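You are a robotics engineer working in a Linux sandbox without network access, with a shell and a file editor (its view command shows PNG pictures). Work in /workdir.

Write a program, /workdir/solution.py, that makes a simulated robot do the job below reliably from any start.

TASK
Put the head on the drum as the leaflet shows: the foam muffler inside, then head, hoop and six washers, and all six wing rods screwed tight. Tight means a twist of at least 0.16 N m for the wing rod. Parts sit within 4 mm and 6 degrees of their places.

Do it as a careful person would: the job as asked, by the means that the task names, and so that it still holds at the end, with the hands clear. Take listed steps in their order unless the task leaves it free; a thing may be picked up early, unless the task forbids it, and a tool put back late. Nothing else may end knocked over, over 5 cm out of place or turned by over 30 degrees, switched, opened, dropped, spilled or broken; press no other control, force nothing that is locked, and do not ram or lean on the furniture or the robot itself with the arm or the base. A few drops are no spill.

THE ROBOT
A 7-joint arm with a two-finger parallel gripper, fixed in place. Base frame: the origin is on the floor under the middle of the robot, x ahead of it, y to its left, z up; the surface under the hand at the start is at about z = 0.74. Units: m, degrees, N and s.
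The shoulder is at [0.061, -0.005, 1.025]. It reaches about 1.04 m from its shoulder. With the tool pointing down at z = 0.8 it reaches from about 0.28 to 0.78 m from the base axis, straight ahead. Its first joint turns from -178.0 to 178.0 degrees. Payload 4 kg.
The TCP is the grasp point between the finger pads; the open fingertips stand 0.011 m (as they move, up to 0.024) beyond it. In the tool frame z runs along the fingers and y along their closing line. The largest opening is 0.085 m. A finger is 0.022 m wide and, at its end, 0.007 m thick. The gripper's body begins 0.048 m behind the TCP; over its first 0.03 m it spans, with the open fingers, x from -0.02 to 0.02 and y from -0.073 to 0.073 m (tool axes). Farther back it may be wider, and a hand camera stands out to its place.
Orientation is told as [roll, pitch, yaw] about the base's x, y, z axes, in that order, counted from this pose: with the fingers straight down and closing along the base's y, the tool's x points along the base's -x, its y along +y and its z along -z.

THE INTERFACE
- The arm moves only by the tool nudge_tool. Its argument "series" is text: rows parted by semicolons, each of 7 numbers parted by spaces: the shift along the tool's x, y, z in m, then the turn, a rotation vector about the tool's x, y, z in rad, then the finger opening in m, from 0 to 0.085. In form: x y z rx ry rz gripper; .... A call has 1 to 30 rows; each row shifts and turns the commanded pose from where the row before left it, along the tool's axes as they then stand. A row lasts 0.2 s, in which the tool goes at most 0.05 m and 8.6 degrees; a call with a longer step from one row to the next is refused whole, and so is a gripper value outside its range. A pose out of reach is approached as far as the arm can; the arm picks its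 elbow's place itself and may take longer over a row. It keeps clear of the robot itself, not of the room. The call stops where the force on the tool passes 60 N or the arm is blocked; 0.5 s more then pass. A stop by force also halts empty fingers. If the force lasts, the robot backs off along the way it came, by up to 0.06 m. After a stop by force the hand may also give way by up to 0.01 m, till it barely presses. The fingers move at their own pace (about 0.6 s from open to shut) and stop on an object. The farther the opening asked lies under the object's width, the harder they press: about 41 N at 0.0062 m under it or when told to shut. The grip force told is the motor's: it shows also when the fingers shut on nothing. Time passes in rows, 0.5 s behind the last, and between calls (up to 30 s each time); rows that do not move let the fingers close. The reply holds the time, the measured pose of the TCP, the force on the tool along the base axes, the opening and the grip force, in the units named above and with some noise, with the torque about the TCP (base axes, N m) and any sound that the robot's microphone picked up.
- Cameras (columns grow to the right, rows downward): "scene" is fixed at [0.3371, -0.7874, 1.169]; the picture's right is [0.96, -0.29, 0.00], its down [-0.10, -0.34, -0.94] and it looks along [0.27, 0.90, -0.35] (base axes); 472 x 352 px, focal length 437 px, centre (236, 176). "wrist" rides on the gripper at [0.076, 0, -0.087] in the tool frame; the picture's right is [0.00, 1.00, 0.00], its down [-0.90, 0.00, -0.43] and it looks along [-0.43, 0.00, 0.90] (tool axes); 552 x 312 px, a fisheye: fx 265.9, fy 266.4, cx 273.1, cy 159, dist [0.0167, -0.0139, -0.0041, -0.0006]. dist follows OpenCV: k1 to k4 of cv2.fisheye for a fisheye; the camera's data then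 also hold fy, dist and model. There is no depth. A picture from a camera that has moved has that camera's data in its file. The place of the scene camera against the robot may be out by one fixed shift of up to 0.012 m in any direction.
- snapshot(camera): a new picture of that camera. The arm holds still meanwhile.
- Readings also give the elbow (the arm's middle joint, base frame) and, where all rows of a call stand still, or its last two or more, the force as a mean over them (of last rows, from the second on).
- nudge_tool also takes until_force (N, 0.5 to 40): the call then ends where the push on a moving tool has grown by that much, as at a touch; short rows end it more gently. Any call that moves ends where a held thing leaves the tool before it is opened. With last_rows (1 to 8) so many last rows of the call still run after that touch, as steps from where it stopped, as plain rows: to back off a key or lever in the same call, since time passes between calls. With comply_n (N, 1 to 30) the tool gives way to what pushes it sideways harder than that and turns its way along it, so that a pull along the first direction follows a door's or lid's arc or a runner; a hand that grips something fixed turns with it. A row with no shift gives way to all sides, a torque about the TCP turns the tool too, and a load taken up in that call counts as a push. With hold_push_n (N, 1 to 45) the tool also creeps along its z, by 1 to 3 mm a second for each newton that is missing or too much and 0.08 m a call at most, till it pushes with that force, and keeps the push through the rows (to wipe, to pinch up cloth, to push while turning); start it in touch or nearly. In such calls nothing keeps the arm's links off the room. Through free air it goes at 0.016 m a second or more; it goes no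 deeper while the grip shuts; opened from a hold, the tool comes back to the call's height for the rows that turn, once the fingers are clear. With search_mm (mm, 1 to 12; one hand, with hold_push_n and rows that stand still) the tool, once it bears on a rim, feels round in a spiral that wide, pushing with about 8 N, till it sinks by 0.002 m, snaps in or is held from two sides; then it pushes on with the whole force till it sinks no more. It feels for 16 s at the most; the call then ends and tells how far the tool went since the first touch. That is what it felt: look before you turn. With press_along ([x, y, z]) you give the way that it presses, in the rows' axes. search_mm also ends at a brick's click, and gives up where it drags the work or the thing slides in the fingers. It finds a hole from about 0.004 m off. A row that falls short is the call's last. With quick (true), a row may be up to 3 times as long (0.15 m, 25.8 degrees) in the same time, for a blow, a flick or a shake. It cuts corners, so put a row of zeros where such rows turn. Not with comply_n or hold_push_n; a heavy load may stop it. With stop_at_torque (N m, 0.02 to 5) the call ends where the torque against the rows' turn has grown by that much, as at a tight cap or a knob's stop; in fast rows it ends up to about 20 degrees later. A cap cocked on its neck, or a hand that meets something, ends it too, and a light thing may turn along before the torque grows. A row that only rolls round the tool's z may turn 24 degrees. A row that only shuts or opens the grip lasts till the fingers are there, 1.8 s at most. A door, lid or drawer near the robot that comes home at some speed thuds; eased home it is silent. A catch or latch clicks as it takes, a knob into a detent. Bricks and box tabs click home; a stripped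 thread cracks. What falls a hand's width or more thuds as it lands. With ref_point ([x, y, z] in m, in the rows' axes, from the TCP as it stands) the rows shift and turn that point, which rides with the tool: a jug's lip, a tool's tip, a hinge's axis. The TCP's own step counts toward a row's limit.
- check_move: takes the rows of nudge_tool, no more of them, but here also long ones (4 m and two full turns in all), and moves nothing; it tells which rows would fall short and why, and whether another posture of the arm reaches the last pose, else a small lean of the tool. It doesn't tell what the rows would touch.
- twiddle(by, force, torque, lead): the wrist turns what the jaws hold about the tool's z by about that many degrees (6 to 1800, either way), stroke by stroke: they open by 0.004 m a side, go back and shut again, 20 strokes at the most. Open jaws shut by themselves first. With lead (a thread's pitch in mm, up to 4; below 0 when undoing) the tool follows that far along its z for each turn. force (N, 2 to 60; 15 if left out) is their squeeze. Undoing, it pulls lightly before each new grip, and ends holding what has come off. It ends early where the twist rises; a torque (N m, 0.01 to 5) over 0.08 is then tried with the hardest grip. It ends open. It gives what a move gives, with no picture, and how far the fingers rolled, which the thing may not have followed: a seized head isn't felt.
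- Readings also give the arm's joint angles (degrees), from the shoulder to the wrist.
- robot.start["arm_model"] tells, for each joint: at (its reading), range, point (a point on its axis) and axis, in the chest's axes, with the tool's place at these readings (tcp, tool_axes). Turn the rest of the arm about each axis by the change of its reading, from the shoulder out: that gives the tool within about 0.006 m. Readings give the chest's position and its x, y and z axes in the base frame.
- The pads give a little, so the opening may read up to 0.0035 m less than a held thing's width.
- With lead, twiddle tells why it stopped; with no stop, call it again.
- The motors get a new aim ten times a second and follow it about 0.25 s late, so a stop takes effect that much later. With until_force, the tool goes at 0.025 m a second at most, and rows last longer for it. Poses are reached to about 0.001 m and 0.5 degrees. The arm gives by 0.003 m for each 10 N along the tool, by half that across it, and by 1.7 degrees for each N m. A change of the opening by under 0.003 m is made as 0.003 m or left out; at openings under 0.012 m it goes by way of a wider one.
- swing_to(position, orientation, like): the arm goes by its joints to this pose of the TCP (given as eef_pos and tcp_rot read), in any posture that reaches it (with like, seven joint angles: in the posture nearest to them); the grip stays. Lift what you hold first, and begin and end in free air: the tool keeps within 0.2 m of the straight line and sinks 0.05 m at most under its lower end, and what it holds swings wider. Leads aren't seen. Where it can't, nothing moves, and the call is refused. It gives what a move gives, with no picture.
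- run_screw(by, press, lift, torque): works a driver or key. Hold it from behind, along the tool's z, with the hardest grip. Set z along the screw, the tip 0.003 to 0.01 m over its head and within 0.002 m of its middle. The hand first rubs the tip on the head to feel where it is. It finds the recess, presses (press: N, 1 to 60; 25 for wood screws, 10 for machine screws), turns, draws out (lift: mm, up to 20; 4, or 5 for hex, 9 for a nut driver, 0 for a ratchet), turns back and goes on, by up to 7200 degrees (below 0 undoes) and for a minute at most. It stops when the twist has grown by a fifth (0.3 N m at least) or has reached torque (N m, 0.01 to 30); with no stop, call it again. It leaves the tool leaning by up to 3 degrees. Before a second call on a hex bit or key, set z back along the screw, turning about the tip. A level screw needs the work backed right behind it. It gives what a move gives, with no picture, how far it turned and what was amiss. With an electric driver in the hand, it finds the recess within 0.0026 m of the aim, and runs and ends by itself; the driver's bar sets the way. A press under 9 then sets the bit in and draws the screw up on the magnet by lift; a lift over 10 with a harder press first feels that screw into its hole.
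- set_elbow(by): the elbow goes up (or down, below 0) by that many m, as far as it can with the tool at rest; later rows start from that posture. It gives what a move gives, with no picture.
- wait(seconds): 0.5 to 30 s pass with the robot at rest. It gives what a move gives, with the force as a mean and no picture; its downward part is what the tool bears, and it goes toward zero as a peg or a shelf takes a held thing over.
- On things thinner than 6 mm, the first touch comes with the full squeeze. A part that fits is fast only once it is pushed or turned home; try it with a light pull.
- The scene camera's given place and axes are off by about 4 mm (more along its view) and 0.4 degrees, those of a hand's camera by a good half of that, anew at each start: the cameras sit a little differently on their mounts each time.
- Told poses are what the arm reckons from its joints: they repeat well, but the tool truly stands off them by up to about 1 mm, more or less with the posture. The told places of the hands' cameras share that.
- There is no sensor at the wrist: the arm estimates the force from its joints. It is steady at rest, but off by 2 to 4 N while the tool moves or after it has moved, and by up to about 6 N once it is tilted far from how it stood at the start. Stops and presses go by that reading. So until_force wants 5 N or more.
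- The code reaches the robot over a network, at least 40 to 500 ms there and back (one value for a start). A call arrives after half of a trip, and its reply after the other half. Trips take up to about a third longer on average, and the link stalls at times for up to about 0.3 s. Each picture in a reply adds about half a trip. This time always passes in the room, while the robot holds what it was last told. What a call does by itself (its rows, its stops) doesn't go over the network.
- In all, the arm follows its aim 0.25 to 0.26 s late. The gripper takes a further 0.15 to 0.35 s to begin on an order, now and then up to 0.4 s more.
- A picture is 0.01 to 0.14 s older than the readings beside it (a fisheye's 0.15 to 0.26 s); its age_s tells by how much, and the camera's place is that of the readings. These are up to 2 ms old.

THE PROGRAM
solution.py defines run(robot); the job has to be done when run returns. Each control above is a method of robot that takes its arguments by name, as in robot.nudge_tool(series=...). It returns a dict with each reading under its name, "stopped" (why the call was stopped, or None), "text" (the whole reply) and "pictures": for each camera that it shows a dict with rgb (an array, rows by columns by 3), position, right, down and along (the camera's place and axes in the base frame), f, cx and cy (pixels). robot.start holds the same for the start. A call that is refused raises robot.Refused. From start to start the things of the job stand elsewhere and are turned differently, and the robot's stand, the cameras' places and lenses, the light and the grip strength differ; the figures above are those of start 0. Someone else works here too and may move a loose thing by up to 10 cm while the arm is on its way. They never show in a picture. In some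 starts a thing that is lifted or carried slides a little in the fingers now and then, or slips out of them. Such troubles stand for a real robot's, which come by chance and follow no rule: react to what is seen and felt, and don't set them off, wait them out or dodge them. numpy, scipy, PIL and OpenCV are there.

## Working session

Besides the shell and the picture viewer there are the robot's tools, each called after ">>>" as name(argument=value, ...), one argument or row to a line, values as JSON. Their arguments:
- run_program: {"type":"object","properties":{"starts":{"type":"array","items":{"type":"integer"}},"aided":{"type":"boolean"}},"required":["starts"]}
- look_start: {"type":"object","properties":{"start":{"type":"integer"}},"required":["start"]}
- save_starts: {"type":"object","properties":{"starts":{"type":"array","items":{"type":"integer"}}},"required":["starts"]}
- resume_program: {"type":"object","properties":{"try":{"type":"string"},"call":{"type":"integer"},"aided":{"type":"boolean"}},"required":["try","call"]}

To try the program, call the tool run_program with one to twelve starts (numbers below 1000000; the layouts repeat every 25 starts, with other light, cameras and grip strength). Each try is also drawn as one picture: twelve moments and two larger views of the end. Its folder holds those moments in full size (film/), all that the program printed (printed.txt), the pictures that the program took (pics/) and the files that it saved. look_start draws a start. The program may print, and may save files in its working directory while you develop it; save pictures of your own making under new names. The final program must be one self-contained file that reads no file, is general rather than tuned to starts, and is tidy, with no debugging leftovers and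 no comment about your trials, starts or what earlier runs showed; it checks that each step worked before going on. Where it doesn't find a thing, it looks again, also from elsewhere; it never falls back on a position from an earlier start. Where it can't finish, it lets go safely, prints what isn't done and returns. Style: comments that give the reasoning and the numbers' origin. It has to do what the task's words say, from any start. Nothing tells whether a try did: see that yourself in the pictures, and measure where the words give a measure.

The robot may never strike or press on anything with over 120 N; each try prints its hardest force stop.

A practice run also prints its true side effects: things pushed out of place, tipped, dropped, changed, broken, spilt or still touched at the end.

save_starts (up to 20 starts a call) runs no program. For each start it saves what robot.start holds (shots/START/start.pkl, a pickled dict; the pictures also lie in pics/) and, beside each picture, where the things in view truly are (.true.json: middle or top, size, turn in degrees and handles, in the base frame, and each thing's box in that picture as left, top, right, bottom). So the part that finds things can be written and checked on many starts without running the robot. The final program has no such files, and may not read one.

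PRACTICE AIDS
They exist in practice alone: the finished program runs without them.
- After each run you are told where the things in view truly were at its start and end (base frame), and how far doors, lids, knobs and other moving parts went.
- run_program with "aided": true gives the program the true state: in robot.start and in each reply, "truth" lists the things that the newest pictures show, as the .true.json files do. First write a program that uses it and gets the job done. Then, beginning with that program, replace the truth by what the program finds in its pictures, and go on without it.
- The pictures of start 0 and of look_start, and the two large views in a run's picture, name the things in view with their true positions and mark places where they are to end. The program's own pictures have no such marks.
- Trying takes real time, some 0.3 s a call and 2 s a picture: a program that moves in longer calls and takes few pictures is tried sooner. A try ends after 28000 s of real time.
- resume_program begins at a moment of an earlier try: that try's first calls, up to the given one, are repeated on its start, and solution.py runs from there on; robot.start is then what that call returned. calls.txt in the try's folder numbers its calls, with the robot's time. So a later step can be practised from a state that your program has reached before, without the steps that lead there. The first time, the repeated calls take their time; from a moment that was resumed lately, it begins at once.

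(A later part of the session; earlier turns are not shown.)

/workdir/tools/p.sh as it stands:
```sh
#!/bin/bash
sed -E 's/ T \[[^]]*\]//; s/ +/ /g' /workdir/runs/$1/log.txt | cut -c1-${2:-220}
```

```bash
cd /workdir && tools/p.sh 028_start181 200 | sed -n 48,104p; for s in 176 180; do echo == $s; tools/p.sh 028_start$s 130 | grep "=====\|PLAN\|no plan\|MISHAP\|survey\|DROP\|REFUS" | head -75 | cut -c1-130; done
```

```text
PLAN w 0.032 lean 37 theta 60 cam 0.9 way [0. 0. 1.] inner [-0.0076 0. 0.0218] hole 2 heading -60 cpu 27
 rows 25 False gave [-60. 37. -39. 117. -35. 5. 82.] plan [-51. 34. -26. 118. -70. 12. 114.] elbow [-38. 31. -8. 118. -81. 22. 122.] plan [-43. 32. -14. 118. -79. 19. 121.] 2.8s
 down floor -0.0001 off [ 0.0004 -0.0001 -0.0012] | p [ 0.5608 -0.1581 0.7644] err [ 0.4 -0.1 2.7] F [-3.1 -0.7 4.5] op 0.0408 0.9 q [ -32 46 1 120 -116 31 160] t 239.6 
 shut | p [ 0.5601 -0.1552 0.765 ] err [-0.3 2.8 3.3] F [-4.2 1.9 7.3] op 0.0324 42.5 q [ -32 46 1 120 -116 30 160] t 240.8 
 lifted | p [ 0.5605 -0.158 0.836 ] err [ 0.1 -0. 0.4] F [-0.9 -0.3 -1.8] op 0.0324 42.7 q [-37 36 -6 120 -96 22 138] t 242.8 
 rows 25 False gave [ 45. 56. 51. 101. 46. 25. 62.] plan [ 42. 54. 45. 101. 55. 29. 56.] elbow [ 28. 47. 21. 100. 74. 44. 43.] plan [ 24. 47. 15. 100. 78. 48. 42.] 2.1s
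 hover share 0.34 tip moved [0. 0. 0.] hole 1.00 moved [ 0.0002 -0.0002 0.0009] miss [ 0.0008 -0.0001 0. ]
 in hand shot 35 true-model [-0.5 0.5 1.1] tilt 5/0
 probe [0. 0. 0.] short 0.0146 | p [ 0.6577 -0.1129 0.8529] err [0. 0. 0.] F [-2.7 -1.6 -0.4] op 0.0328 42.9 q [ 28 53 22 100 77 42 35] t 256.6 STOP stopped in row 5: the force on the tool changed by 
 probe [-1. 1.7 -0. ] short 0.0002 | p [ 0.6566 -0.1116 0.8385] err [-0.4 -0.2 0.2] F [-2.2 -0.9 -0.5] op 0.0328 42.7 q [ 29 55 22 101 79 41 33] t 260.2 
study shot 38 t 278.4 cpu 31
 rod [-141 264 790] hole 2 tilt 0 m 255 s 0.81 err [ 1.4 0.2 -0.5] tilt 0 yaw -1
 rod [-190 302 747] hole None tilt 95 m 440 s 0.65 err [ 1.3 -0.3 -0.2] tilt 96 yaw -0
 rod [-218 400 745] hole None tilt 93 m 431 s 0.64 err [ 1.2 0.8 -1.5] tilt 96 yaw 2
 rod [-229 246 749] hole None tilt 98 m 190 s 0.67 err [ 1.3 -0.5 1.6] tilt 96 yaw 0
PLAN w 0.032 lean 35 theta 60 cam 0.9 way [0. 0. 1.] inner [-0.0076 0. 0.0218] hole 3 heading -60 cpu 33
 down floor 0.0000 off [ 0.0004 -0.0001 -0.0009] | p [ 0.631 -0.0717 0.7659] err [ 0.4 -0.1 3.1] F [-1.9 -0.7 3.7] op 0.0408 0.8 q [-14 46 -6 116 6 -17 9] t 290.5 
 shut | p [ 0.6312 -0.0698 0.7661] err [0.6 1.8 3.3] F [-3.4 0.9 4.4] op 0.032 42.7 q [-14 46 -6 116 5 -17 9] t 291.7 
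 lifted | p [ 0.6303 -0.0713 0.8377] err [-0.3 0.3 0.9] F [-2.1 -0.6 -1.2] op 0.032 42.4 q [-15 36 -7 115 5 -6 8] t 293.7 
 rows 25 False gave [ -8. 60. -46. 90. -78. -90. -134.] plan [ -8. 60. -45. 90. -78. -89. -134.] elbow [ 10. 50. -12. 91. -95. -67. -135.] plan [ 8. 51. -15. 91. -94. -69. -135.] 2.0s
 hover share 0.52 tip moved [0.0012 0.0002 0.0001] hole 0.44 moved [ 0.0002 -0.0003 0.0008] miss [-0.0009 -0.0005 0. ]
 in hand shot 39 true-model [ 4.1 -8.3 2. ] tilt 12/0
 probe [0. 0. 0.] short 0.0131 | p [ 0.6895 -0.0789 0.8514] err [0. 0. 0.] F [-1.6 -1.5 0.2] op 0.032 43.1 q [ 11 56 -10 91 -93 -65 -142] t 310.9 STOP stopped in row 5: the force on the tool changed b
 probe [-1. 1.8 -0. ] short 0.0135 | p [ 0.6887 -0.0778 0.8518] err [0. 0. 0.] F [-2.1 -1.7 -0.4] op 0.032 42.8 q [ 11 55 -10 92 -92 -65 -142] t 314.3 STOP stopped in row 5: the force on the tool chan
 probe [ 1. -1.8 0. ] short -0.0008 | p [ 0.6905 -0.0817 0.8375] err [-0.1 -0.5 -0.8] F [-0.8 -1.3 -0.2] op 0.032 43.0 q [ 11 57 -9 91 -92 -65 -142] t 317.9 
study shot 42 t 338.1 cpu 40
 rod [-132 311 799] hole None tilt 97 m 386 s 0.92 err [ 2.1 -1. 0.2] tilt 98 yaw 1
 rod [-218 399 748] hole None tilt 98 m 436 s 0.55 err [0.9 0.1 0.6] tilt 96 yaw 0
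 REJ [-124 356 821] hole None tilt 117 m 122 s 0.36 err [ 11.8 -13.2 30.9] tilt 0 yaw -11
 REJ [-124 357 820] hole None tilt 117 m 121 s 0.32 err [ 12.7 -12.9 29.5] tilt 0 yaw -14
 REJ [-125 356 821] hole None tilt 117 m 125 s 0.34 err [ 11.5 -13.1 30.6] tilt 0 yaw -11
 REJ [-126 348 791] hole None tilt 34 m 177 s 0.45 err [ 4.8 -17.5 1. ] tilt 0 yaw 8
PLAN w 0.032 lean 23 theta 75 cam 1.0 way [0. 0. 1.] inner [-0.0055 -0. 0.0217] hole 5 heading -60 cpu 40
 rows 25 False gave [-22. 49. -29. 90. 23. 27. 9.] plan [-21. 48. -28. 90. 23. 26. 8.] elbow [-12. 46. -12. 90. -5. 25. 31.] plan [-15. 46. -16. 90. 3. 25. 25.] 1.9s
 down floor 0.0002 off [ 0.0005 0.0002 -0.0015] | p [0.6851 0.0063 0.7648] err [0.5 0.2 2.7] F [-1.7 -0.3 4. ] op 0.0408 0.3 q [-12 51 -12 92 -4 18 32] t 354.0 
 shut | p [0.6858 0.0064 0.7657] err [1.2 0.3 3.6] F [-1.5 -0.5 4. ] op 0.032 42.5 q [-12 51 -12 92 -4 18 32] t 355.2 
 lifted | p [0.6846 0.0062 0.8361] err [ 0. 0.1 -0.2] F [ 0.3 -1.1 -0.3] op 0.032 42.2 q [-12 43 -12 90 -4 27 30] t 357.2 
 hover share 0.38 tip moved [0. 0. 0.] hole 0.00 moved [0. 0. 0.] miss [-0.0005 0.0001 0. ]
 in hand shot 43 true-model [-0.1 -0.5 1.6] tilt 3/0
 probe [0. 0. 0.] short -0.0004 | p [ 0.757 -0.0124 0.8339] err [-0.4 0.6 -0.4] F [-2.8 -1.7 -1.1] op 0.032 42.4 q [34 73 21 69 68 62 44] t 368.3 
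study shot 46 t 384.8 cpu 44
 rod [-141 264 790] hole 2 tilt 0 m 158 s 0.78 err [ 1.6 0.3 -0.5] tilt 0 yaw 1
 rod [-142 358 790] hole 4 tilt 0 m 174 s 0.82 err [ 0.5 0. -0.5] tilt 0 yaw 1
 rod [-133 311 799] hole None tilt 98 m 396 s 0.75 err [ 1.4 -0.5 0. ] tilt 98 yaw -0
 rod [-228 248 747] hole None tilt 90 m 393 s 0.65 err [ 3.3 -0. 0.4] tilt 96 yaw 1
 REJ [-230 243 749] hole None tilt 77 m 176 s 0.30 err [-1.7 -1.9 1.9] tilt 96 yaw -80
PLAN w 0.032 lean 38 theta 60 cam 0.9 way [0. 0. 1.] inner [0.0004 0. 0.0218] hole 1 heading 60 cpu 45
 rows 25 False gave [ 33. 49. 42. 93. 5. 25. -58.] plan [ 33. 49. 42. 93. 5. 25. -59.] elbow [ 23. 45. 23. 93. 36. 29. -83.] plan [ 19. 44. 18. 92. 42. 31. -88.] 2.0s
 down floor 0.0070 off [0.0002 0.0002 0.0004] | p [ 0.6826 -0.0761 0.8127] err [0.2 0.2 0.4] F [-1.8 -0.9 -0.3] op 0.0404 0.1 q [ 24 51 26 94 36 24 -87] t 397.1 
 shut | p [ 0.6826 -0.076 0.8127] err [0.2 0.3 0.4] F [-1.8 -0.9 -0.3] op 0.0324 42.6 q [ 24 51 26 94 36 24 -88] t 398.3 
 lifted | p [ 0.682 -0.0767 0.8833] err [-0.4 -0.4 1. ] F [-2. -1.1 -2.7] op 0.0324 42.5 q [ 22 43 23 92 34 32 -80] t 400.3 
 hover share 0.38 tip moved [0. 0. 0.] hole 0.00 moved [0. 0. 0.] miss [-0.0002 -0.0001 0. ]
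 in hand shot 47 true-model [0. 0.5 0.9] tilt 1/0
 probe [0. 0. 0.] short -0.0004 | p [ 0.6259 -0.1815 0.8449] err [-0.5 0.4 -0.4] F [1.1 0.4 0. ] op 0.0324 42.5 q [-52 64 -16 72 -47 71 -51] t 411.5 
 rows 25 False gave [ 19. 32. 64. 120. 112. -51. -82.] plan [ 21. 34. 67. 120. 110. -53. -80.] elbow [ -2. 22. 30. 119. 127. -34. -95.] plan [ -11. 21. 19. 119. 132. -30. -100.] 2.0s
study shot 50 t 434.6 cpu 48
 rod [-229 246 746] hole None tilt 94 m 437 s 0.57 err [ 1.1 -0.4 -1. ] tilt 96 yaw -0
== 176
===== finding the parts t 0.0 cpu 1
survey shot 15 t 74.3 cpu 10
===== the muffler t 74.3 cpu 11
PLAN muffler ring lean 0 0.055
===== the head t 157.2 cpu 20
PLAN head az 60 dip 23 to 43
===== standing the rods in their rack t 219.3 cpu 24
PLAN w 0.0045 lean 28 theta 105 cam -1.0 way [0. 0. 1.] inner [ 0.0342 -0. 0.0336] hole None heading -47 cpu 29
PLAN w 0.065 lean 9 theta 90 cam 0.0 way [0.1 0.1 1. ] inner [-0.006 -0.0255 0.0158] hole None heading -86 cpu 37
PLAN w 0.0045 lean 7 theta 90 cam -1.0 way [0. 0. 1.] inner [ 0.0395 -0. 0.0184] hole None heading 74 cpu 46
PLAN w 0.032 lean 21 theta 75 cam 1.0 way [0. 0. 1.] inner [-0.0055 0. 0.0227] hole 4 heading -30 cpu 51
PLAN w 0.032 lean 21 theta 75 cam 1.0 way [0. 0. 1.] inner [-0.0055 -0. 0.0217] hole 0 heading -30 cpu 55
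no plan [-0.0823 0.4896 0.7444]
PLAN w 0.032 lean 51 theta 45 cam 0.7 way [0. 0. 1.] inner [-0.0076 -0. 0.0209] hole 2 heading -45 cpu 67
PLAN w 0.032 lean 19 theta 75 cam 1.0 way [0. 0. 1.] inner [-0.0055 0. 0.0217] hole 5 heading -15 cpu 69
PLAN w 0.032 lean 47 theta 45 cam 0.7 way [0. 0. 1.] inner [-0.0056 -0. 0.0209] hole 3 heading 75 cpu 72
no plan [-0.0814 0.4897 0.7451]
PLAN w 0.032 lean 10 theta 90 cam -1.0 way [0. 0. 1.] inner [-0.0025 0. 0.0215] hole 1 heading -15 cpu 82
PLAN w 0.0045 lean 16 theta 105 cam -1.0 way [0. 0. 1.] inner [ 0.0402 -0. 0.0346] hole None heading -148 crowded cpu 91
MISHAP the fingers missed a thing t 824.7
PLAN w 0.0045 lean 6 theta 105 cam -1.0 way [0. 0. 1.] inner [ 0.0382 -0. 0.0286] hole None heading -84 crowded cpu 101
PLAN w 0.0045 lean 5 theta 90 cam -1.0 way [0. 0. 1.] inner [0.0395 0. 0.0184] hole None heading 98 cpu 105
PLAN w 0.0045 lean 5 theta 90 cam -1.0 way [0. 0. 1.] inner [0.0395 0. 0.0184] hole None heading 151 cpu 109
PLAN w 0.0045 lean 5 theta 90 cam 1.0 way [0. 0. 1.] inner [-0.0395 0. 0.0194] hole None heading -178 cpu 114
PLAN w 0.0045 lean 6 theta 90 cam -1.0 way [0. 0. 1.] inner [ 0.0395 -0. 0.0184] hole None heading 174 cpu 118
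PLAN w 0.0045 lean 5 theta 90 cam -1.0 way [0. 0. 1.] inner [ 0.0395 -0. 0.0184] hole None heading 137 cpu 122
PLAN w 0.0045 lean 6 theta 90 cam -1.0 way [0. 0. 1.] inner [ 0.0395 -0. 0.0194] hole None heading -174 cpu 126
PLAN w 0.0045 lean 6 theta 90 cam -1.0 way [0. 0. 1.] inner [ 0.0395 -0. 0.0194] hole None heading -178 cpu 131
PLAN w 0.0045 lean 5 theta 90 cam 1.0 way [0. 0. 1.] inner [-0.0395 0. 0.0184] hole None heading 154 cpu 135
PLAN w 0.0045 lean 5 theta 90 cam -1.0 way [0. 0. 1.] inner [0.0395 0. 0.0184] hole None heading 163 cpu 139
PLAN w 0.0045 lean 4 theta 90 cam 1.0 way [0. 0. 1.] inner [-0.0395 0. 0.0194] hole None heading -175 cpu 142
PLAN w 0.0045 lean 5 theta 90 cam 1.0 way [0. 0. 1.] inner [-0.0395 -0. 0.0194] hole None heading -178 cpu 146
PLAN w 0.0045 lean 6 theta 90 cam 1.0 way [0. 0. 1.] inner [-0.0395 0. 0.0204] hole None heading -173 cpu 150
PLAN w 0.0045 lean 5 theta 90 cam 1.0 way [0. 0. 1.] inner [-0.0395 0. 0.0184] hole None heading 165 cpu 154
PLAN w 0.0045 lean 5 theta 90 cam -1.0 way [0. 0. 1.] inner [ 0.0395 -0. 0.0184] hole None heading 120 cpu 158
survey shot 132 t 1485.0 cpu 164
PLAN w 0.0045 lean 7 theta 90 cam -1.0 way [0. 0. 1.] inner [0.0395 0. 0.0184] hole None heading 131 cpu 171
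PLAN w 0.032 lean 66 theta 30 cam 0.5 way [0. 0. 1.] inner [-0.0097 0. 0.019 ] hole 1 heading 135 cpu 174
PLAN w 0.032 lean 33 theta 60 cam 0.9 way [0. 0. 1.] inner [-0.0076 -0. 0.0208] hole 5 heading -30 cpu 177
survey shot 154 t 1711.7 cpu 181
===== drawing the drum within reach t 1711.7 cpu 181
===== measuring the lugs t 1744.7 cpu 183
===== the hoop t 1753.3 cpu 183
PLAN hoop 0.007 False
===== washer 1 t 1797.8 cpu 185
===== washer 2 t 1831.0 cpu 186
===== washer 3 t 1865.1 cpu 186
===== washer 4 t 1899.5 cpu 187
===== washer 5 t 1932.9 cpu 188
===== washer 6 t 1965.4 cpu 189
===== starting rod 4 t 2002.8 cpu 189
PLAN w 0.007 lean 0 theta 0 cam 0.0 way [0. 0. 1.] inner [0. 0. 0.019] hole 3 heading 0 cpu 196
===== starting rod 1 t 2100.7 cpu 196
PLAN w 0.007 lean 0 theta 0 cam 0.0 way [0. 0. 1.] inner [0. 0. 0.019] hole 0 heading 0 cpu 202
===== starting rod 3 t 2207.1 cpu 203
PLAN w 0.007 lean 0 theta 0 cam 0.0 way [0. 0. 1.] inner [0. 0. 0.019] hole 2 heading 0 cpu 209
===== starting rod 6 t 2309.3 cpu 209
PLAN w 0.007 lean 0 theta 0 cam 0.0 way [0. 0. 1.] inner [0. 0. 0.019] hole 5 heading 0 cpu 212
===== starting rod 2 t 2410.9 cpu 213
PLAN w 0.007 lean 0 theta 0 cam 0.0 way [0. 0. 1.] inner [0. 0. 0.019] hole 1 heading 0 cpu 216
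===== starting rod 5 t 2507.7 cpu 216
PLAN w 0.007 lean 0 theta 0 cam 0.0 way [0. 0. 1.] inner [0. 0. 0.019] hole 4 heading 0 cpu 218
===== tightening rod 4 t 2607.2 cpu 219
===== tightening rod 1 t 2717.3 cpu 219
===== tightening rod 3 t 2835.7 cpu 220
===== tightening rod 6 t 2952.2 cpu 221
===== tightening rod 2 t 3066.0 cpu 221
===== tightening rod 5 t 3176.2 cpu 222
===== pushing the drum back t 3289.5 cpu 222
===== DONE t 3336.0 cpu 225
== 180
===== finding the parts t 0.0 cpu 1
survey shot 15 t 75.2 cpu 11
===== the muffler t 75.2 cpu 11
PLAN muffler ring lean 15 0.055
PLAN muffler ring lean 15 0.055
===== the head t 207.6 cpu 31
PLAN head az 63 dip 23 to 77
===== standing the rods in their rack t 277.6 cpu 36
no plan [-0.1076 0.436 0.7676]
PLAN w 0.032 lean 4 theta 0 cam -0.0 way [0. 0. 1.] inner [-0. 0. 0.018] hole 0 heading -38 cpu 63
PLAN w 0.065 lean 5 theta 90 cam -0.0 way [0. 0. 1.] inner [-0.006 -0.0255 0.0158] hole None heading 67 cpu 73
PLAN w 0.0045 lean 5 theta 90 cam -1.0 way [0. 0. 1.] inner [0.0395 0. 0.0184] hole None heading 131 cpu 79
PLAN w 0.032 lean 18 theta 75 cam 1.0 way [0. 0. 1.] inner [-0.0075 -0. 0.0227] hole 2 heading 15 cpu 84
no plan [-0.1953 0.3716 0.7443]
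PLAN w 0.0045 lean 9 theta 90 cam 1.0 way [0. 0. 1.] inner [-0.0395 0. 0.0184] hole None heading 66 cpu 98
PLAN w 0.032 lean 35 theta 60 cam 0.9 way [0. 0. 1.] inner [-0.0076 0. 0.0218] hole 3 heading 15 cpu 101
PLAN w 0.032 lean 54 theta 45 cam 0.7 way [0. 0. 1.] inner [-0.0076 0. 0.0209] hole 1 heading -0 cpu 105
PLAN w 0.032 lean 18 theta 75 cam 1.0 way [0. 0. 1.] inner [-0.0055 0. 0.0217] hole 4 heading 30 cpu 108
PLAN w 0.007 lean 30 theta 90 cam -1.0 way [0. 0. 1.] inner [-0.0085 -0. 0.0215] hole 5 heading 45 cpu 122
no plan [-0.1302 0.3569 0.7962]
PLAN w 0.032 lean 65 theta 30 cam 0.5 way [ 0.2 -0.9 0.4] inner [-0.0077 0. 0.02 ] hole None heading 123 cpu 139
PLAN w 0.0045 lean 7 theta 90 cam -1.0 way [0. 0. 1.] inner [0.0395 0. 0.0184] hole None heading -150 cpu 143
PLAN w 0.0045 lean 7 theta 90 cam -1.0 way [0. 0. 1.] inner [0.0395 0. 0.0184] hole None heading 133 cpu 147
PLAN w 0.0045 lean 6 theta 90 cam 1.0 way [0. 0. 1.] inner [-0.0395 0. 0.0184] hole None heading -157 cpu 151
PLAN w 0.0045 lean 6 theta 90 cam 1.0 way [0. 0. 1.] inner [-0.0395 0. 0.0184] hole None heading 165 cpu 155
PLAN w 0.0045 lean 7 theta 105 cam -1.0 way [0. 0. 1.] inner [0.0382 0. 0.0286] hole None heading -31 cpu 160
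MISHAP the fingers missed a thing t 1134.1
PLAN w 0.0045 lean 7 theta 90 cam -1.0 way [0. 0. 1.] inner [0.0395 0. 0.0184] hole None heading -179 cpu 163
PLAN w 0.0045 lean 6 theta 90 cam -1.0 way [0. 0. 1.] inner [ 0.0395 -0. 0.0184] hole None heading -176 cpu 167
PLAN w 0.0045 lean 7 theta 90 cam 1.0 way [0. 0. 1.] inner [-0.0395 0. 0.0184] hole None heading -156 cpu 172
PLAN w 0.0045 lean 7 theta 90 cam 1.0 way [0. 0. 1.] inner [-0.0395 0. 0.0184] hole None heading -159 cpu 176
PLAN w 0.0045 lean 6 theta 90 cam 1.0 way [0. 0. 1.] inner [-0.0395 0. 0.0184] hole None heading -179 cpu 180
PLAN w 0.0045 lean 6 theta 90 cam 1.0 way [0. 0. 1.] inner [-0.0395 0. 0.0184] hole None heading -155 cpu 184
PLAN w 0.0045 lean 7 theta 105 cam -1.0 way [0. 0. 1.] inner [0.0382 0. 0.0286] hole None heading -30 cpu 188
PLAN w 0.0045 lean 7 theta 105 cam -1.0 way [0. 0. 1.] inner [ 0.0382 -0. 0.0286] hole None heading -36 cpu 193
MISHAP the fingers missed a thing t 1449.0
no plan [-0.1217 0.3568 0.7945]
PLAN w 0.0045 lean 7 theta 105 cam -1.0 way [0. 0. 1.] inner [ 0.0382 -0. 0.0286] hole None heading -33 cpu 208
PLAN w 0.0045 lean 6 theta 90 cam -1.0 way [0. 0. 1.] inner [ 0.0395 -0. 0.0184] hole None heading -177 cpu 213
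PLAN w 0.0045 lean 6 theta 90 cam 1.0 way [0. 0. 1.] inner [-0.0395 -0. 0.0184] hole None heading -169 cpu 217
PLAN w 0.0045 lean 7 theta 105 cam -1.0 way [0. 0. 1.] inner [0.0382 0. 0.0286] hole None heading -37 cpu 222
MISHAP the fingers missed a thing t 1632.7
 REFUSED [146. 35. 76. 114. -72. 37. 56.] [102. 43. 0. 119. -17. -18. 9.]
PLAN w 0.0045 lean 6 theta 105 cam 1.0 way [0. 0. 1.] inner [-0.0382 0. 0.0286] hole None heading -28 cpu 228
MISHAP the fingers missed a thing t 1693.2
PLAN w 0.0045 lean 6 theta 90 cam -1.0 way [0. 0. 1.] inner [ 0.0395 -0. 0.0184] hole None heading -160 cpu 233
PLAN w 0.0045 lean 8 theta 90 cam -1.0 way [0. 0. 1.] inner [ 0.0395 -0. 0.0184] hole None heading 176 cpu 238
PLAN w 0.0045 lean 6 theta 90 cam -1.0 way [0. 0. 1.] inner [0.0395 0. 0.0184] hole None heading -165 cpu 242
PLAN w 0.0045 lean 7 theta 90 cam 1.0 way [0. 0. 1.] inner [-0.0395 0. 0.0184] hole None heading 144 cpu 247
PLAN w 0.0045 lean 7 theta 105 cam 1.0 way [0. 0. 1.] inner [-0.0382 0. 0.0286] hole None heading -35 cpu 250
MISHAP the fingers missed a thing t 1893.9
PLAN w 0.0045 lean 6 theta 90 cam -1.0 way [0. 0. 1.] inner [0.0395 0. 0.0194] hole None heading -142 cpu 253
PLAN w 0.0045 lean 6 theta 105 cam 1.0 way [0. 0. 1.] inner [-0.0382 -0. 0.0286] hole None heading -32 cpu 259
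MISHAP the fingers missed a thing t 1973.0
PLAN w 0.0045 lean 5 theta 90 cam 1.0 way [0. 0. 1.] inner [-0.0395 -0. 0.0194] hole None heading -160 cpu 262
PLAN w 0.0045 lean 6 theta 90 cam 1.0 way [0. 0. 1.] inner [-0.0395 0. 0.0184] hole None heading -179 cpu 266
PLAN w 0.0045 lean 5 theta 105 cam 1.0 way [0. 0. 1.] inner [-0.0382 -0. 0.0286] hole None heading -23 cpu 272
MISHAP the fingers missed a thing t 2090.7
survey shot 179 t 2147.1 cpu 286
survey shot 203 t 2268.8 cpu 306
PLAN w 0.0045 lean 7 theta 105 cam -1.0 way [0. 0. 1.] inner [0.0382 0. 0.0286] hole None heading -41 cpu 317
PLAN w 0.032 lean 52 theta 45 cam 0.7 way [0. 0. 1.] inner [-0.0096 0. 0.0199] hole 2 heading -0 cpu 320
PLAN w 0.032 lean 37 theta 60 cam 0.9 way [0. 0. 1.] inner [-0.0076 0. 0.0218] hole 4 heading 30 cpu 323
survey shot 228 t 2503.8 cpu 327
survey shot 242 t 2571.8 cpu 330
===== drawing the drum within reach t 2571.8 cpu 330
===== measuring the lugs t 2604.7 cpu 331
===== the hoop t 2612.3 cpu 331
PLAN hoop 0.007 False
===== washer 1 t 2655.3 cpu 333
===== washer 2 t 2690.2 cpu 333
===== washer 3 t 2726.4 cpu 334
===== washer 4 t 2760.9 cpu 334
===== washer 5 t 2792.4 cpu 335
===== washer 6 t 2824.8 cpu 335
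```

```bash
cd /workdir && tools/p.sh 028_start177 150 | grep -v "rows\|probe\|shut\|lifted\|down floor\|hover\|in hand" | sed -n 1,75p
```

```text
===== finding the parts t 0.0 cpu 1
cal 16 0.12122815468161718 [ 0.0016 -0.0001 -0.003 -0. 0.0013 0.0061 0.001 0.0017 -0.4662]
aligned 18
survey shot 15 t 67.4 cpu 11
 rod [-163 154 760] hole None tilt 94 m 330 s 0.73 err [-0.5 0.9 -0.8] tilt 96 yaw -0
 rod [-205 234 748] hole None tilt 99 m 360 s 0.59 err [-0.7 0.3 1.1] tilt 96 yaw -1
 rod [-201 345 749] hole None tilt 94 m 341 s 0.43 err [-0.2 -1. 1.7] tilt 96 yaw 1
 rod [-216 435 748] hole None tilt 99 m 388 s 0.66 err [-0.1 -0.6 0.7] tilt 96 yaw -0
 rod [-124 276 776] hole None tilt 91 m 196 s 0.49 err [-6.2 29.6 12.3] tilt 75 yaw -83
 rod [-176 383 757] hole None tilt 62 m 298 s 0.75 err [-0.5 -0.1 -1.3] tilt 60 yaw -4
 muffler [0.84 0.26 0.31 0.32 0.25 0.21 0.24] [ 0.5028 -0.0449 0.786 ] 2
===== the muffler t 67.4 cpu 11
 round 0.75 0.76 [0.692 0.0641 0.8118] tilt 0.3
 located shell shot 17 [ 0.0349 -0.0003 0.812 ] true-model [1.1 0.9 0. ] tilt 0/0.0 yaw 0.4 | free 0.75 [ 0.1 0. -0.2] tilt 0.3
 muffler [0.62 0.17 0.13 0.18 0.14 0.18 0.12] [ 0.5019 -0.0454 0.7827] 2
 muffler shot 20 [-0.1548 -0.1102 0.7825] off centre [-190. -109.5 -29.5] true-model [1.1 0.4 1.5] tilt 0/1.7 yaw -11.2
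PLAN muffler ring lean 0 0.055
 round 0.75 0.62 [0.6919 0.0637 0.8095] tilt 2.2
 located shell shot 22 [ 0.0351 -0.0003 0.812 ] true-model [0.9 0.8 0. ] tilt 0/0.0 yaw 0.4 | free 0.74 [ 0.1 -0. -0.1] tilt 0.3
 muffler [0.54 0.15 0.16 0.19 0.23 0.25 0.18] [0.6919 0.0647 0.7944] 0
 muffler shot 25 [0.0349 0.0003 0.7938] off centre [ -0.2 0.6 -18.2] true-model [1.1 0.2 2.2] tilt 0/1.5 yaw 19.9
===== the head t 149.0 cpu 19
 round 0.86 0.72 [0.6803 0.3596 0.7974] tilt 3.8
 located head shot 27 [0.022 0.2949 0.8 ] true-model [0.4 0.6 0.5] tilt 0/0.0 yaw -0.0 | free 0.79 [ 0.4 0.3 -0.6] tilt 1.1
PLAN head az 60 dip 23 to 43
 head down | p [ 0.6063 -0.0137 0.8533] err [2. 2.7 0.2] F [-0.1 -0.5 -1.4] op 0.0133 43.4 q [ -30 65 6 114 -104 89 -93] t 186.0 
 round 0.92 0.91 [0.6925 0.0641 0.8296] tilt 0.3
 located head shot 29 [ 0.0355 -0.0004 0.83 ] true-model [0.5 1. 0.5] tilt 0/0.0 yaw -17.0 | free 0.91 [ 0. 0.1 -0.4] tilt 0.3
 round 0.73 0.73 [0.6922 0.064 0.8115] tilt 0.4
 located shell shot 31 [ 0.0351 -0.0005 0.812 ] true-model [0.9 1. 0. ] tilt 0/0.0 yaw 0.4 | free 0.73 [ 0. 0.1 -0.4] tilt 0.4
===== standing the rods in their rack t 213.2 cpu 24
study shot 34 t 227.5 cpu 26
 rod [-176 384 757] hole None tilt 60 m 348 s 0.67 err [-0.2 0.4 -0.7] tilt 60 yaw 1
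 rod [-202 345 747] hole None tilt 96 m 416 s 0.58 err [-0.8 -1.3 -0.3] tilt 96 yaw 0
 rod [-216 435 745] hole None tilt 96 m 426 s 0.68 err [-0.3 -0.7 -1.6] tilt 96 yaw 0
PLAN w 0.0045 lean 29 theta 75 cam 1.0 way [0. 0. 1.] inner [-0.0362 -0. 0.0122] hole None heading -76 cpu 28
study shot 37 t 263.6 cpu 39
 rod [-119 245 768] hole None tilt 65 m 242 s 0.46 err [-1.8 -1.2 4.2] tilt 75 yaw -16
 rod [-202 345 749] hole None tilt 85 m 351 s 0.41 err [-1.1 -1.5 1.7] tilt 96 yaw -6
 rod [-202 238 750] hole None tilt 89 m 323 s 0.44 err [2.8 4. 3.1] tilt 96 yaw 3
 REJ [-183 227 786] hole None tilt 53 m 150 s 0.34 err [21.1 -6.9 38.6] tilt 96 yaw -69
 REJ [-184 239 771] hole None tilt 97 m 191 s 0.31 err [21. 5.3 23.5] tilt 96 yaw -16
 REJ [-120 264 774] hole None tilt 52 m 14 s 0.36 err [-2.9 17.4 9.9] tilt 75 yaw 2
 REJ [-236 219 745] hole None tilt 86 m 241 s 0.30 err [-31.6 -15.2 -2.1] tilt 96 yaw -58
 REJ [-206 230 749] hole None tilt 78 m 156 s 0.33 err [-1.4 -4.2 1.9] tilt 96 yaw -48
 REJ [-191 237 766] hole None tilt 41 m 201 s 0.40 err [13.3 3.2 19.5] tilt 96 yaw -69
 REJ [-121 258 771] hole None tilt 61 m 12 s 0.39 err [-3.1 11.9 7. ] tilt 75 yaw -9
no plan [-0.1218 0.2681 0.7788]
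study shot 40 t 287.5 cpu 42
 rod [-201 345 747] hole None tilt 98 m 436 s 0.64 err [ 0.1 -1.1 0.3] tilt 96 yaw -0
 REJ [-212 435 749] hole None tilt 80 m 160 s 0.33 err [ 3.6 -1.1 1.9] tilt 96 yaw 26
PLAN w 0.0045 lean 8 theta 105 cam -1.0 way [0. 0. 1.] inner [ 0.0382 -0. 0.0286] hole None heading -81 cpu 44
study shot 43 t 332.5 cpu 47
 rod [-162 154 761] hole None tilt 93 m 421 s 0.71 err [-0.2 0.9 -0.3] tilt 96 yaw -1
 rod [-205 235 745] hole None tilt 95 m 433 s 0.69 err [-0.1 0.6 -1.6] tilt 96 yaw -0
 rod [-241 121 749] hole None tilt 87 m 357 s 0.48 err [ 2.9 -0.7 2.1] tilt 96 yaw -3
PLAN w 0.032 lean 19 theta 75 cam 1.0 way [0. 0. 1.] inner [-0.0055 -0. 0.0217] hole 0 heading -45 cpu 49
study shot 47 t 384.4 cpu 52
 rod [-217 435 748] hole None tilt 98 m 434 s 0.69 err [-0.7 -1.2 0.9] tilt 96 yaw -0
 rod [-278 372 752] hole None tilt 96 m 244 s 0.44 err [0.2 7.3 4.9] tilt 96 yaw -2
 REJ [-275 362 750] hole None tilt 76 m 157 s 0.42 err [ 2.8 -3.4 3. ] tilt 96 yaw -29
PLAN w 0.0045 lean 8 theta 105 cam -1.0 way [0. 0. 1.] inner [ 0.0382 -0. 0.0286] hole None heading -113 cpu 55
study shot 50 t 433.3 cpu 57
 rod [-143 169 789] hole 0 tilt 0 m 238 s 0.87 err [-0.7 -0.7 -0.5] tilt 0 yaw 2
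 rod [-205 233 747] hole None tilt 96 m 438 s 0.64 err [-0.7 -0.7 0.4] tilt 96 yaw -1
PLAN w 0.032 lean 36 theta 60 cam 0.9 way [0. 0. 1.] inner [-0.0076 0. 0.0208] hole 5 heading -0 cpu 59
study shot 54 t 496.0 cpu 61
 rod [-244 121 747] hole None tilt 95 m 435 s 0.63 err [-0.1 -0.9 -0.2] tilt 96 yaw 1
PLAN w 0.032 lean 20 theta 75 cam 1.0 way [0. 0. 1.] inner [-0.0055 0. 0.0227] hole 4 heading 120 cpu 62
study shot 58 t 549.7 cpu 64
 rod [-278 365 747] hole None tilt 95 m 428 s 0.60 err [-0. 0.1 -0.2] tilt 96 yaw -1
PLAN w 0.032 lean 50 theta 45 cam 0.7 way [0. 0. 1.] inner [-0.0076 0. 0.0209] hole 1 heading -30 cpu 66
study shot 62 t 604.2 cpu 67
 rod [-223 43 748] hole None tilt 97 m 432 s 0.63 err [-0.3 -0.1 0.7] tilt 96 yaw -1
PLAN w 0.032 lean 22 theta 75 cam 1.0 way [0. 0. 1.] inner [-0.0055 0. 0.0217] hole 2 heading -30 cpu 68
```

```bash
cd /workdir && cat tools/lib.py; cat src/g_rods.py src/e_board.py
```

```text
import pickle,glob,sys,json
for f in sorted(glob.glob('/workdir/src/*.py'))+['/workdir/exp/hooks.py']: exec(compile(open(f).read(),f,'exec'))
LOG=print
np.set_printoptions(precision=4,suppress=True,linewidth=170)
def shots(run,pat='*'):
    return [pickle.load(open(f,'rb')) for f in sorted(glob.glob(f'/workdir/runs/{run}/shot_{pat}.pkl'))]
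def circle(c,r,n=90):
    t=np.linspace(0,2*np.pi,n); return np.array(c)+r*np.stack([np.cos(t),np.sin(t),0*t],1)
def overlay(v,curves,sc=4,crop=None):
    im=cv2.resize(np.clip(v.rgb,0,255).astype(np.uint8),None,fx=sc,fy=sc,interpolation=cv2.INTER_CUBIC)[:,:,::-1].copy()
    cols=[(0,255,0),(255,0,255),(255,255,0),(0,0,255),(255,0,0),(0,255,255)]
    for i,c in enumerate(curves):
        u=(v.project(c)+0.5)*sc-0.5
        for x,y in u:
            if abs(x)<1e4 and abs(y)<1e4: cv2.circle(im,(int(x*16),int(y*16)),16,cols[i%6],-1,cv2.LINE_AA,4)
    if crop is not None:
        x,y,w,h=crop; x=int(np.clip(x-w/2,0,v.width-w)); y=int(np.clip(y-h/2,0,v.height-h))
        im=im[y*sc:(y+h)*sc,x*sc:(x+w)*sc]
    return im
def layout(s):
    th={}
    for cam in ['scene','wrist']:
        for t in json.load(open(f'/workdir/shots/{s%25}/pics/000_{cam}.true.json'))['things']:
            th[(t['name'],tuple(t['centre']))]=t
    th=list(th.values()); yaw={5:45,6:-45}.get(s%25,0)
    sh=[t for t in th if any(n in t['name'] for n in ('shell','hoop','head'))][0]
    off=[0.035,0] if 'shell' in sh['name'] else [0.025,-0.295] if 'hoop' in sh['name'] else [0.022,0.295]
    return at(sh['centre'],0)-turn(UP,yaw)@[*off,0],yaw,th

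def mkview(s,mount=np.zeros(6),gain=None,screens=()):
    if 'pictures' in s:
        pic=s['pictures']['wrist']; hand=(np.array(s['eef_pos']),Rotation.from_euler("xyz", s["tcp_rot"], degrees=True).as_matrix() @ DOWN,s['opening'])
    else: pic=s['pic']; hand=(s['p'],s['R'],s['opening'])
    return View(pic,mount,colour_gain(pic['rgb']) if gain is None else gain,hand,screens)
def mont(ims,cols,out='/workdir/view/a.png'):
    H=max(i.shape[0] for i in ims);W=max(i.shape[1] for i in ims)
    ims=[cv2.copyMakeBorder(i if i.ndim==3 else cv2.cvtColor(i,cv2.COLOR_GRAY2BGR),0,H-i.shape[0],0,W-i.shape[1],0) for i in ims]
    while len(ims)%cols: ims.append(np.zeros_like(ims[0]))
    cv2.imwrite(out,np.vstack([np.hstack(ims[i:i+cols]) for i in range(0,len(ims),cols)]))
def u8(x,lo=0,hi=1): return np.clip((x-lo)/(hi-lo)*255,0,255).astype(np.uint8)
def bgr(v): return np.clip(v.rgb,0,255).astype(np.uint8)[:,:,::-1].copy()
class FakeRobot:
    class Refused(Exception): pass
    def __init__(s,start): s.start=pickle.load(open(f'/workdir/shots/{start%25}/start.pkl','rb'))
def bench_at(run,n):
    s=shots(run,'%03d'%n)[0]; b=Bench(FakeRobot(int(run.split('start')[1])))
    b.mount,b.gain=s['mount'],s['gain']; b.board=Board(*s['board'])
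    b.shell,b.head,b.hoop,b.muffler=s['shell'],s['head'],s['hoop'],s['muffler']
    if b.head is not None and len(b.head)==3: b.head=(b.head,np.eye(3))
    if b.muffler is not None and len(b.muffler)==3: b.muffler=None
    a=b.arm; a.p,a.R,a.q=s['p'],s['R'],s['q']; a.rebase()
    return b,s


# ---------------------------------------------------------------------------- finding the wing rods

class Rod:
    """A wing rod. Its frame sits in the middle of the wing, with z toward the tip and x along the wing.
    The wing is 32 x 7 mm and reaches from z = -7 to 9 mm, then come a neck, a collar and the shank."""
    TOP, COLLAR, TIP = -0.007, 0.023, 0.058
    SHAPE = Shape([np.array([(sx * x, sy * 0.0035, z) for sx in (-1, 1) for sy in (-1, 1) for x, z in
                             ((0.0145, -0.007), (0.016, -0.005), (0.016, 0.0035), (0.0145, 0.0055), (0.005, 0.009))]),
                   barrel(0.0038, 0.009, 0.02, 12), barrel(0.0063, 0.02, COLLAR, 12),
                   np.vstack([barrel(0.00225, COLLAR, 0.054, 12), ring(0.001, TIP, n=6)])], "rod")
    STEM_SHAPE = Shape(SHAPE.parts[2:], "rod")
    # Balls that fill the wing and the stem.
    WING = np.array([(x, y, z, 0.0015) for x in np.linspace(-0.0135, 0.0135, 6) for y in (-0.002, 0.002)
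                     for z in (-0.005, -0.0005, 0.004)])
    STEM = np.array([(0, 0, z, 0.004 if z < 0.023 else 0.00225) for z in np.linspace(0.011, 0.056, 16)])
    BALLS = np.vstack([WING, STEM])

    def __init__(self, p, R, hole=None, merit=0.0, share=0.0):
        self.p, self.R, self.hole, self.merit, self.share = p, R, hole, merit, share
        self.axis, self.tip = R[:, 2], p + R[:, 2] * self.TIP
        self.score = merit + 400 * share        # a rod in plain view has about 650
        neck, collar = p + 0.007 * self.axis, p + self.COLLAR * self.axis
        self.solids = [Box(p, R, [0.016, 0.0035, 0.007]), Cylinder(neck, collar, 0.005),
                       Cylinder(collar, self.tip, 0.00225)]

    def parts(self):
        return [self.p + part @ self.R.T for part in self.SHAPE.parts]

    def polished(self, views, play):
        p, R, share = fit(views, self.SHAPE, self.p, self.R, play, spans=(3, 2, 2))
        return Rod(p, R, self.hole, self.merit, share)


def rod_merit(views, evidence, places, axes):
    """For rods at these poses: the area (mm2, as a mean over the pictures) of rod-like pixels that each
    would cover, less that of others."""
    points = places[:, None] + Rod.BALLS[:, :3] @ axes.transpose(0, 2, 1)
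    n, merit = len(Rod.WING), np.zeros(len(places))
    for view, image in zip(views, evidence):
        sight = np.abs(unit(places.mean(0) - view.origin) @ axes)
        pixels = view.project(points)
        values = view.sample(image, pixels) * view.shows(points, pixels)
        merit += values[:, :n].mean(1) * (sight @ [7 * 14, 32 * 14, 32 * 7])
        merit += values[:, n:] @ Rod.STEM[:, 3] * 6000 * np.sqrt(1.0001 - sight[:, 2] ** 2)
    return merit / len(views)


def loose_rod(views, evidence, spot, solids, seed):
    """The rod that best fits the pictures with its wing near the spot: random tries, narrowed down in
    rounds about the best few of them. Cutting into a solid or floating costs merit."""
    rng = np.random.default_rng(seed)
    axes = Rotation.random(1500, rng).as_matrix()
    axes = axes[(axes[:, 2, 2] < 0.5) & (spot[2] + Rod.TIP * axes[:, 2, 2] > TABLE - 0.008)]
    places = spot + rng.normal(0, 0.002 * (seed + 1), (len(axes), 3))
    for spread, kept in ((1, 24), (0.8, 16), (0.6, 10), (0.45, 6), (0.3, 4), (0.2, 3), (0.1, 2), (0, 1)):
        gap = clearance(places, axes, Rod.BALLS, solids)
        merit = rod_merit(views, evidence, places, axes) - 20000 * np.maximum(np.abs(gap) - 0.0015, 0)
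        best = np.resize(np.argsort(-merit)[:kept], 300)
        size = spread * (np.arange(300) >= kept)[:, None] * rng.uniform(0.3, 1.2, (300, 1))
        places = places[best] + size * rng.normal(0, 0.003, (300, 3))
        axes = axes[best] @ Rotation.from_rotvec(size * rng.normal(0, [0.12, 0.12, 0.5], (300, 3))).as_matrix()
    return Rod(places[0], axes[0], None, merit.max()).polished(views, [0.002] * 3 + [8] * 3)


def standing_rod(views, evidence, place, hole=None):
    """The upright rod that best fits the pictures with its wing at this place."""
    axes = np.array([frame(-UP, heading(yaw)) for yaw in range(0, 180, 5)])
    merit = rod_merit(views, evidence, np.tile(place, (len(axes), 1)), axes)
    return Rod(place, axes[merit.argmax()], hole, merit.max()).polished(views, [0.002, 0.002, 0, 0, 0, 8])


def rod_evidence(view):
    return (cv2.GaussianBlur(view.rod, (0, 0), 1.0) - 0.4) * view.free


def film_evidence(view, centre):
    """The like for the top of the drum, where a rod is darker than the film and lighter than its black dot."""
    pixels = np.dstack(np.meshgrid(np.arange(view.width), np.arange(view.height)))
    radius, log = np.linalg.norm(view.on_level(pixels, centre[2]) - centre, axis=-1), view.log[..., 1]
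    film, dot = (radius > 0.035) & (radius < 0.097) & (view.free > 0), (radius < 0.029) & (view.free > 0)
    odd = np.where(dot, log - np.median(log[dot] if dot.any() else 0), cv2.dilate(log * film, np.ones((25, 25))) - log)
    return np.float32(np.clip((odd - 0.2) / 0.3, 0, 1) - 0.4) * (film | dot) * (view.red < 0.2)


def erase(view, image, parts):
    """Blanks what the picture shows of these convex parts."""
    mask = np.zeros(image.shape, np.uint8)
    for part in parts:
        cv2.fillConvexPoly(mask, cv2.convexHull(view.project(part).round().astype(np.int32)), 1)
    image[cv2.dilate(mask, np.ones((5, 5))) > 0] = 0


def seen_hole(view, hole):
    """Where an empty hole of the rack shows in the picture, if it does."""
    if angle(view.origin - hole, UP) < 35:
        p, _, share = fit([view], HOLE, hole, np.eye(3), [0.006, 0.006, 0, 0, 0, 0], (7, 4, 2, 2))
        around = view.project(p + ring(0.0055))        # bare wood, or it is a rod's neck in its collar
        if share > 0.85 and view.sample(view.free, around).min() > 0.5 and view.sample(view.rod, around).mean() < 0.25:
            return p
    return None


def racked_rod(views, evidence, board, k):
    """The rod that stands in this hole of the rack, if any."""
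    hole = board.rack_holes[k]
    place = hole + UP * Rod.COLLAR
    near = [i for i, view in enumerate(views) if all(view.shows(p, view.project(p)) for p in place + ring(0.008, n=4))]
    near = sorted(near, key=lambda i: np.linalg.norm(views[i].origin - place))[:4]
    if not near or any(seen_hole(views[i], hole) is not None for i in near):
        return None
    rod = standing_rod([views[i] for i in near], [evidence[i] for i in near], place, k)
    REJECT(rod, rod.merit > 25 and rod.share > 0.55)
    return rod if rod.merit > 25 and rod.share > 0.55 else None


def find_rods(views, evidence, board, corner, far_corner, floors, others, least):
    """All rods of at least that score whose wings are in this part of the board's frame, on the table or
    one of the floors, and not in one of the other things."""
    rods = []

    def note(rod):
        rods.append(rod)
        for view, image in zip(views, evidence):
            erase(view, image, rod.parts())

    def blobs(points):
        return votes(views, [cv2.GaussianBlur(image, (0, 0), 3.5) for image in evidence], points)

    for k, hole in enumerate(board.rack_holes):
        if np.all((corner < board.local(hole)[:2]) & (board.local(hole)[:2] < far_corner)):
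            rod = racked_rod(views, evidence, board, k)
            if rod is not None:
                note(rod)
    points = board.grid(corner, far_corner, 0.004, np.arange(TABLE + 0.004, 0.86, 0.005))
    # A wing is at most half its length off what it rests on, or a neck's length over the rack.
    gap = gaps(points[:, None], 0, floors)
    points = points[(gap > 0.002) & ((gap < 0.018) | (board.rack.distance(points) < 0.03))]
    points = points[gaps(points[:, None], 0, others) > 0.002]
    for spot in peaks(points, blobs(points), 0.05, 0.012)[:40]:
        near = [k for k, view in enumerate(views) if view.shows(spot, view.project(spot))]
        near = sorted(near, key=lambda k: np.linalg.norm(views[k].origin - spot))[:4]
        if len(near) < 2 or blobs(spot[None])[0] < 0.04:        # it was part of a rod found before
            continue
        tries = []
        for seed in range(5):
            tries.append(loose_rod([views[k] for k in near], [evidence[k] for k in near], spot, floors + others, seed))
            rod = max(tries, key=lambda rod: rod.score)
            if rod.share > 0.65 or rod.merit < 25 * seed:       # plainly right, or nothing there
                break
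        REJECT(rod, rod.merit > 90 and rod.share > 0.3 and rod.score > least)
        if rod.merit > 90 and rod.share > 0.3 and rod.score > least:
            note(rod)
    return rods


# ---------------------------------------------------------------------------- the work board

class Board:
    """The work board and its fixtures. Its frame has a pointing away from the robot and b to the
    left; all sizes were measured off calibrated pictures."""
    TOP, HALF = 0.754, np.array([0.165, 0.435])
    RACK_TOP, STRIP_TOP, ROW = 0.792, 0.770, -0.142

    def __init__(self, x, y, yaw):
        self.origin, self.yaw, self.axes = np.array([x, y, 0.0]), yaw, turn(UP, yaw)
        self.rack_holes = [self.place(self.ROW, 0.17 + 0.047 * k, self.RACK_TOP) for k in range(6)]
        self.washer_seats = [self.place(self.ROW, -0.18 - 0.045 * k, self.STRIP_TOP) for k in range(6)]
        self.rack = self.block(-0.157, -0.127, 0.15, 0.425, self.RACK_TOP)
        self.solids = [self.block(-0.165, 0.165, -0.435, 0.435, self.TOP), self.rack,
                       self.block(-0.157, -0.127, -0.42, -0.165, self.STRIP_TOP),
                       post(self.place(0.022, 0.295), TABLE, 0.798, 0.06)]      # the head's pedestal
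        self.leaflet = self.block(0.19, 0.40, -0.21, 0.21, 1.0)

    def place(self, a, b, z=0.0):
        return self.origin + self.axes @ [a, b, z]

    def moved(self, dx, dy, degrees):
        return Board(self.origin[0] + dx, self.origin[1] + dy, self.yaw + degrees)

    def local(self, points):
        return (points - self.origin) @ self.axes

    def grid(self, corner, far_corner, step, heights):
        a, b, z = np.meshgrid(*[np.arange(low, high, step) for low, high in zip(corner, far_corner)], heights)
        return np.column_stack([a.ravel(), b.ravel(), z.ravel()]) @ self.axes.T + self.origin

    def block(self, a0, a1, b0, b1, top):
        return Box(self.place((a0 + a1) / 2, (b0 + b1) / 2, (TABLE + top) / 2), self.axes,
                   [(a1 - a0) / 2, (b1 - b0) / 2, (top - TABLE) / 2])


def find_board(views):
    """Lays the board's outline over a bird's-eye map of wood against table. Gives the best board and
    the share of its outline that the pictures bear out."""
    cell = 0.006
    x, y = np.meshgrid(np.arange(-0.5, 1.4, cell), np.arange(-1.3, 1.3, cell), indexing="ij")
    votes = np.zeros(x.shape, np.float32)
    for view in views:
        pixels = view.project(np.stack([x, y, np.full(x.shape, Board.TOP)], -1))
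        votes += view.sample((1.0 * view.wood() - view.green()) * view.free, pixels)
    votes = np.clip(votes, -1, 1)
    u, v = np.meshgrid(*[np.arange(-85, 86) * cell] * 2, indexing="ij")
    best = (-np.inf, None)
    for yaw in np.arange(-90, 90, 2.0):
        c, s = heading(yaw)[:2]
        outside = np.maximum(np.abs(c * u + s * v) - Board.HALF[0], np.abs(c * v - s * u) - Board.HALF[1])
        stencil = np.float32(-np.clip(outside / cell, -1, 1) * (np.abs(outside) < 0.035))
        score = cv2.filter2D(votes, -1, stencil, borderType=cv2.BORDER_CONSTANT) / np.abs(stencil).sum()
        i = np.unravel_index(np.argmax(score), score.shape)
        if score[i] > best[0]:
            best = (score[i], (x[i], y[i], yaw))
    share, (x, y, yaw) = best
    return Board(x, y, yaw if heading(yaw)[:2] @ [x, y] > 0 else wrap(yaw + 180)), share
```

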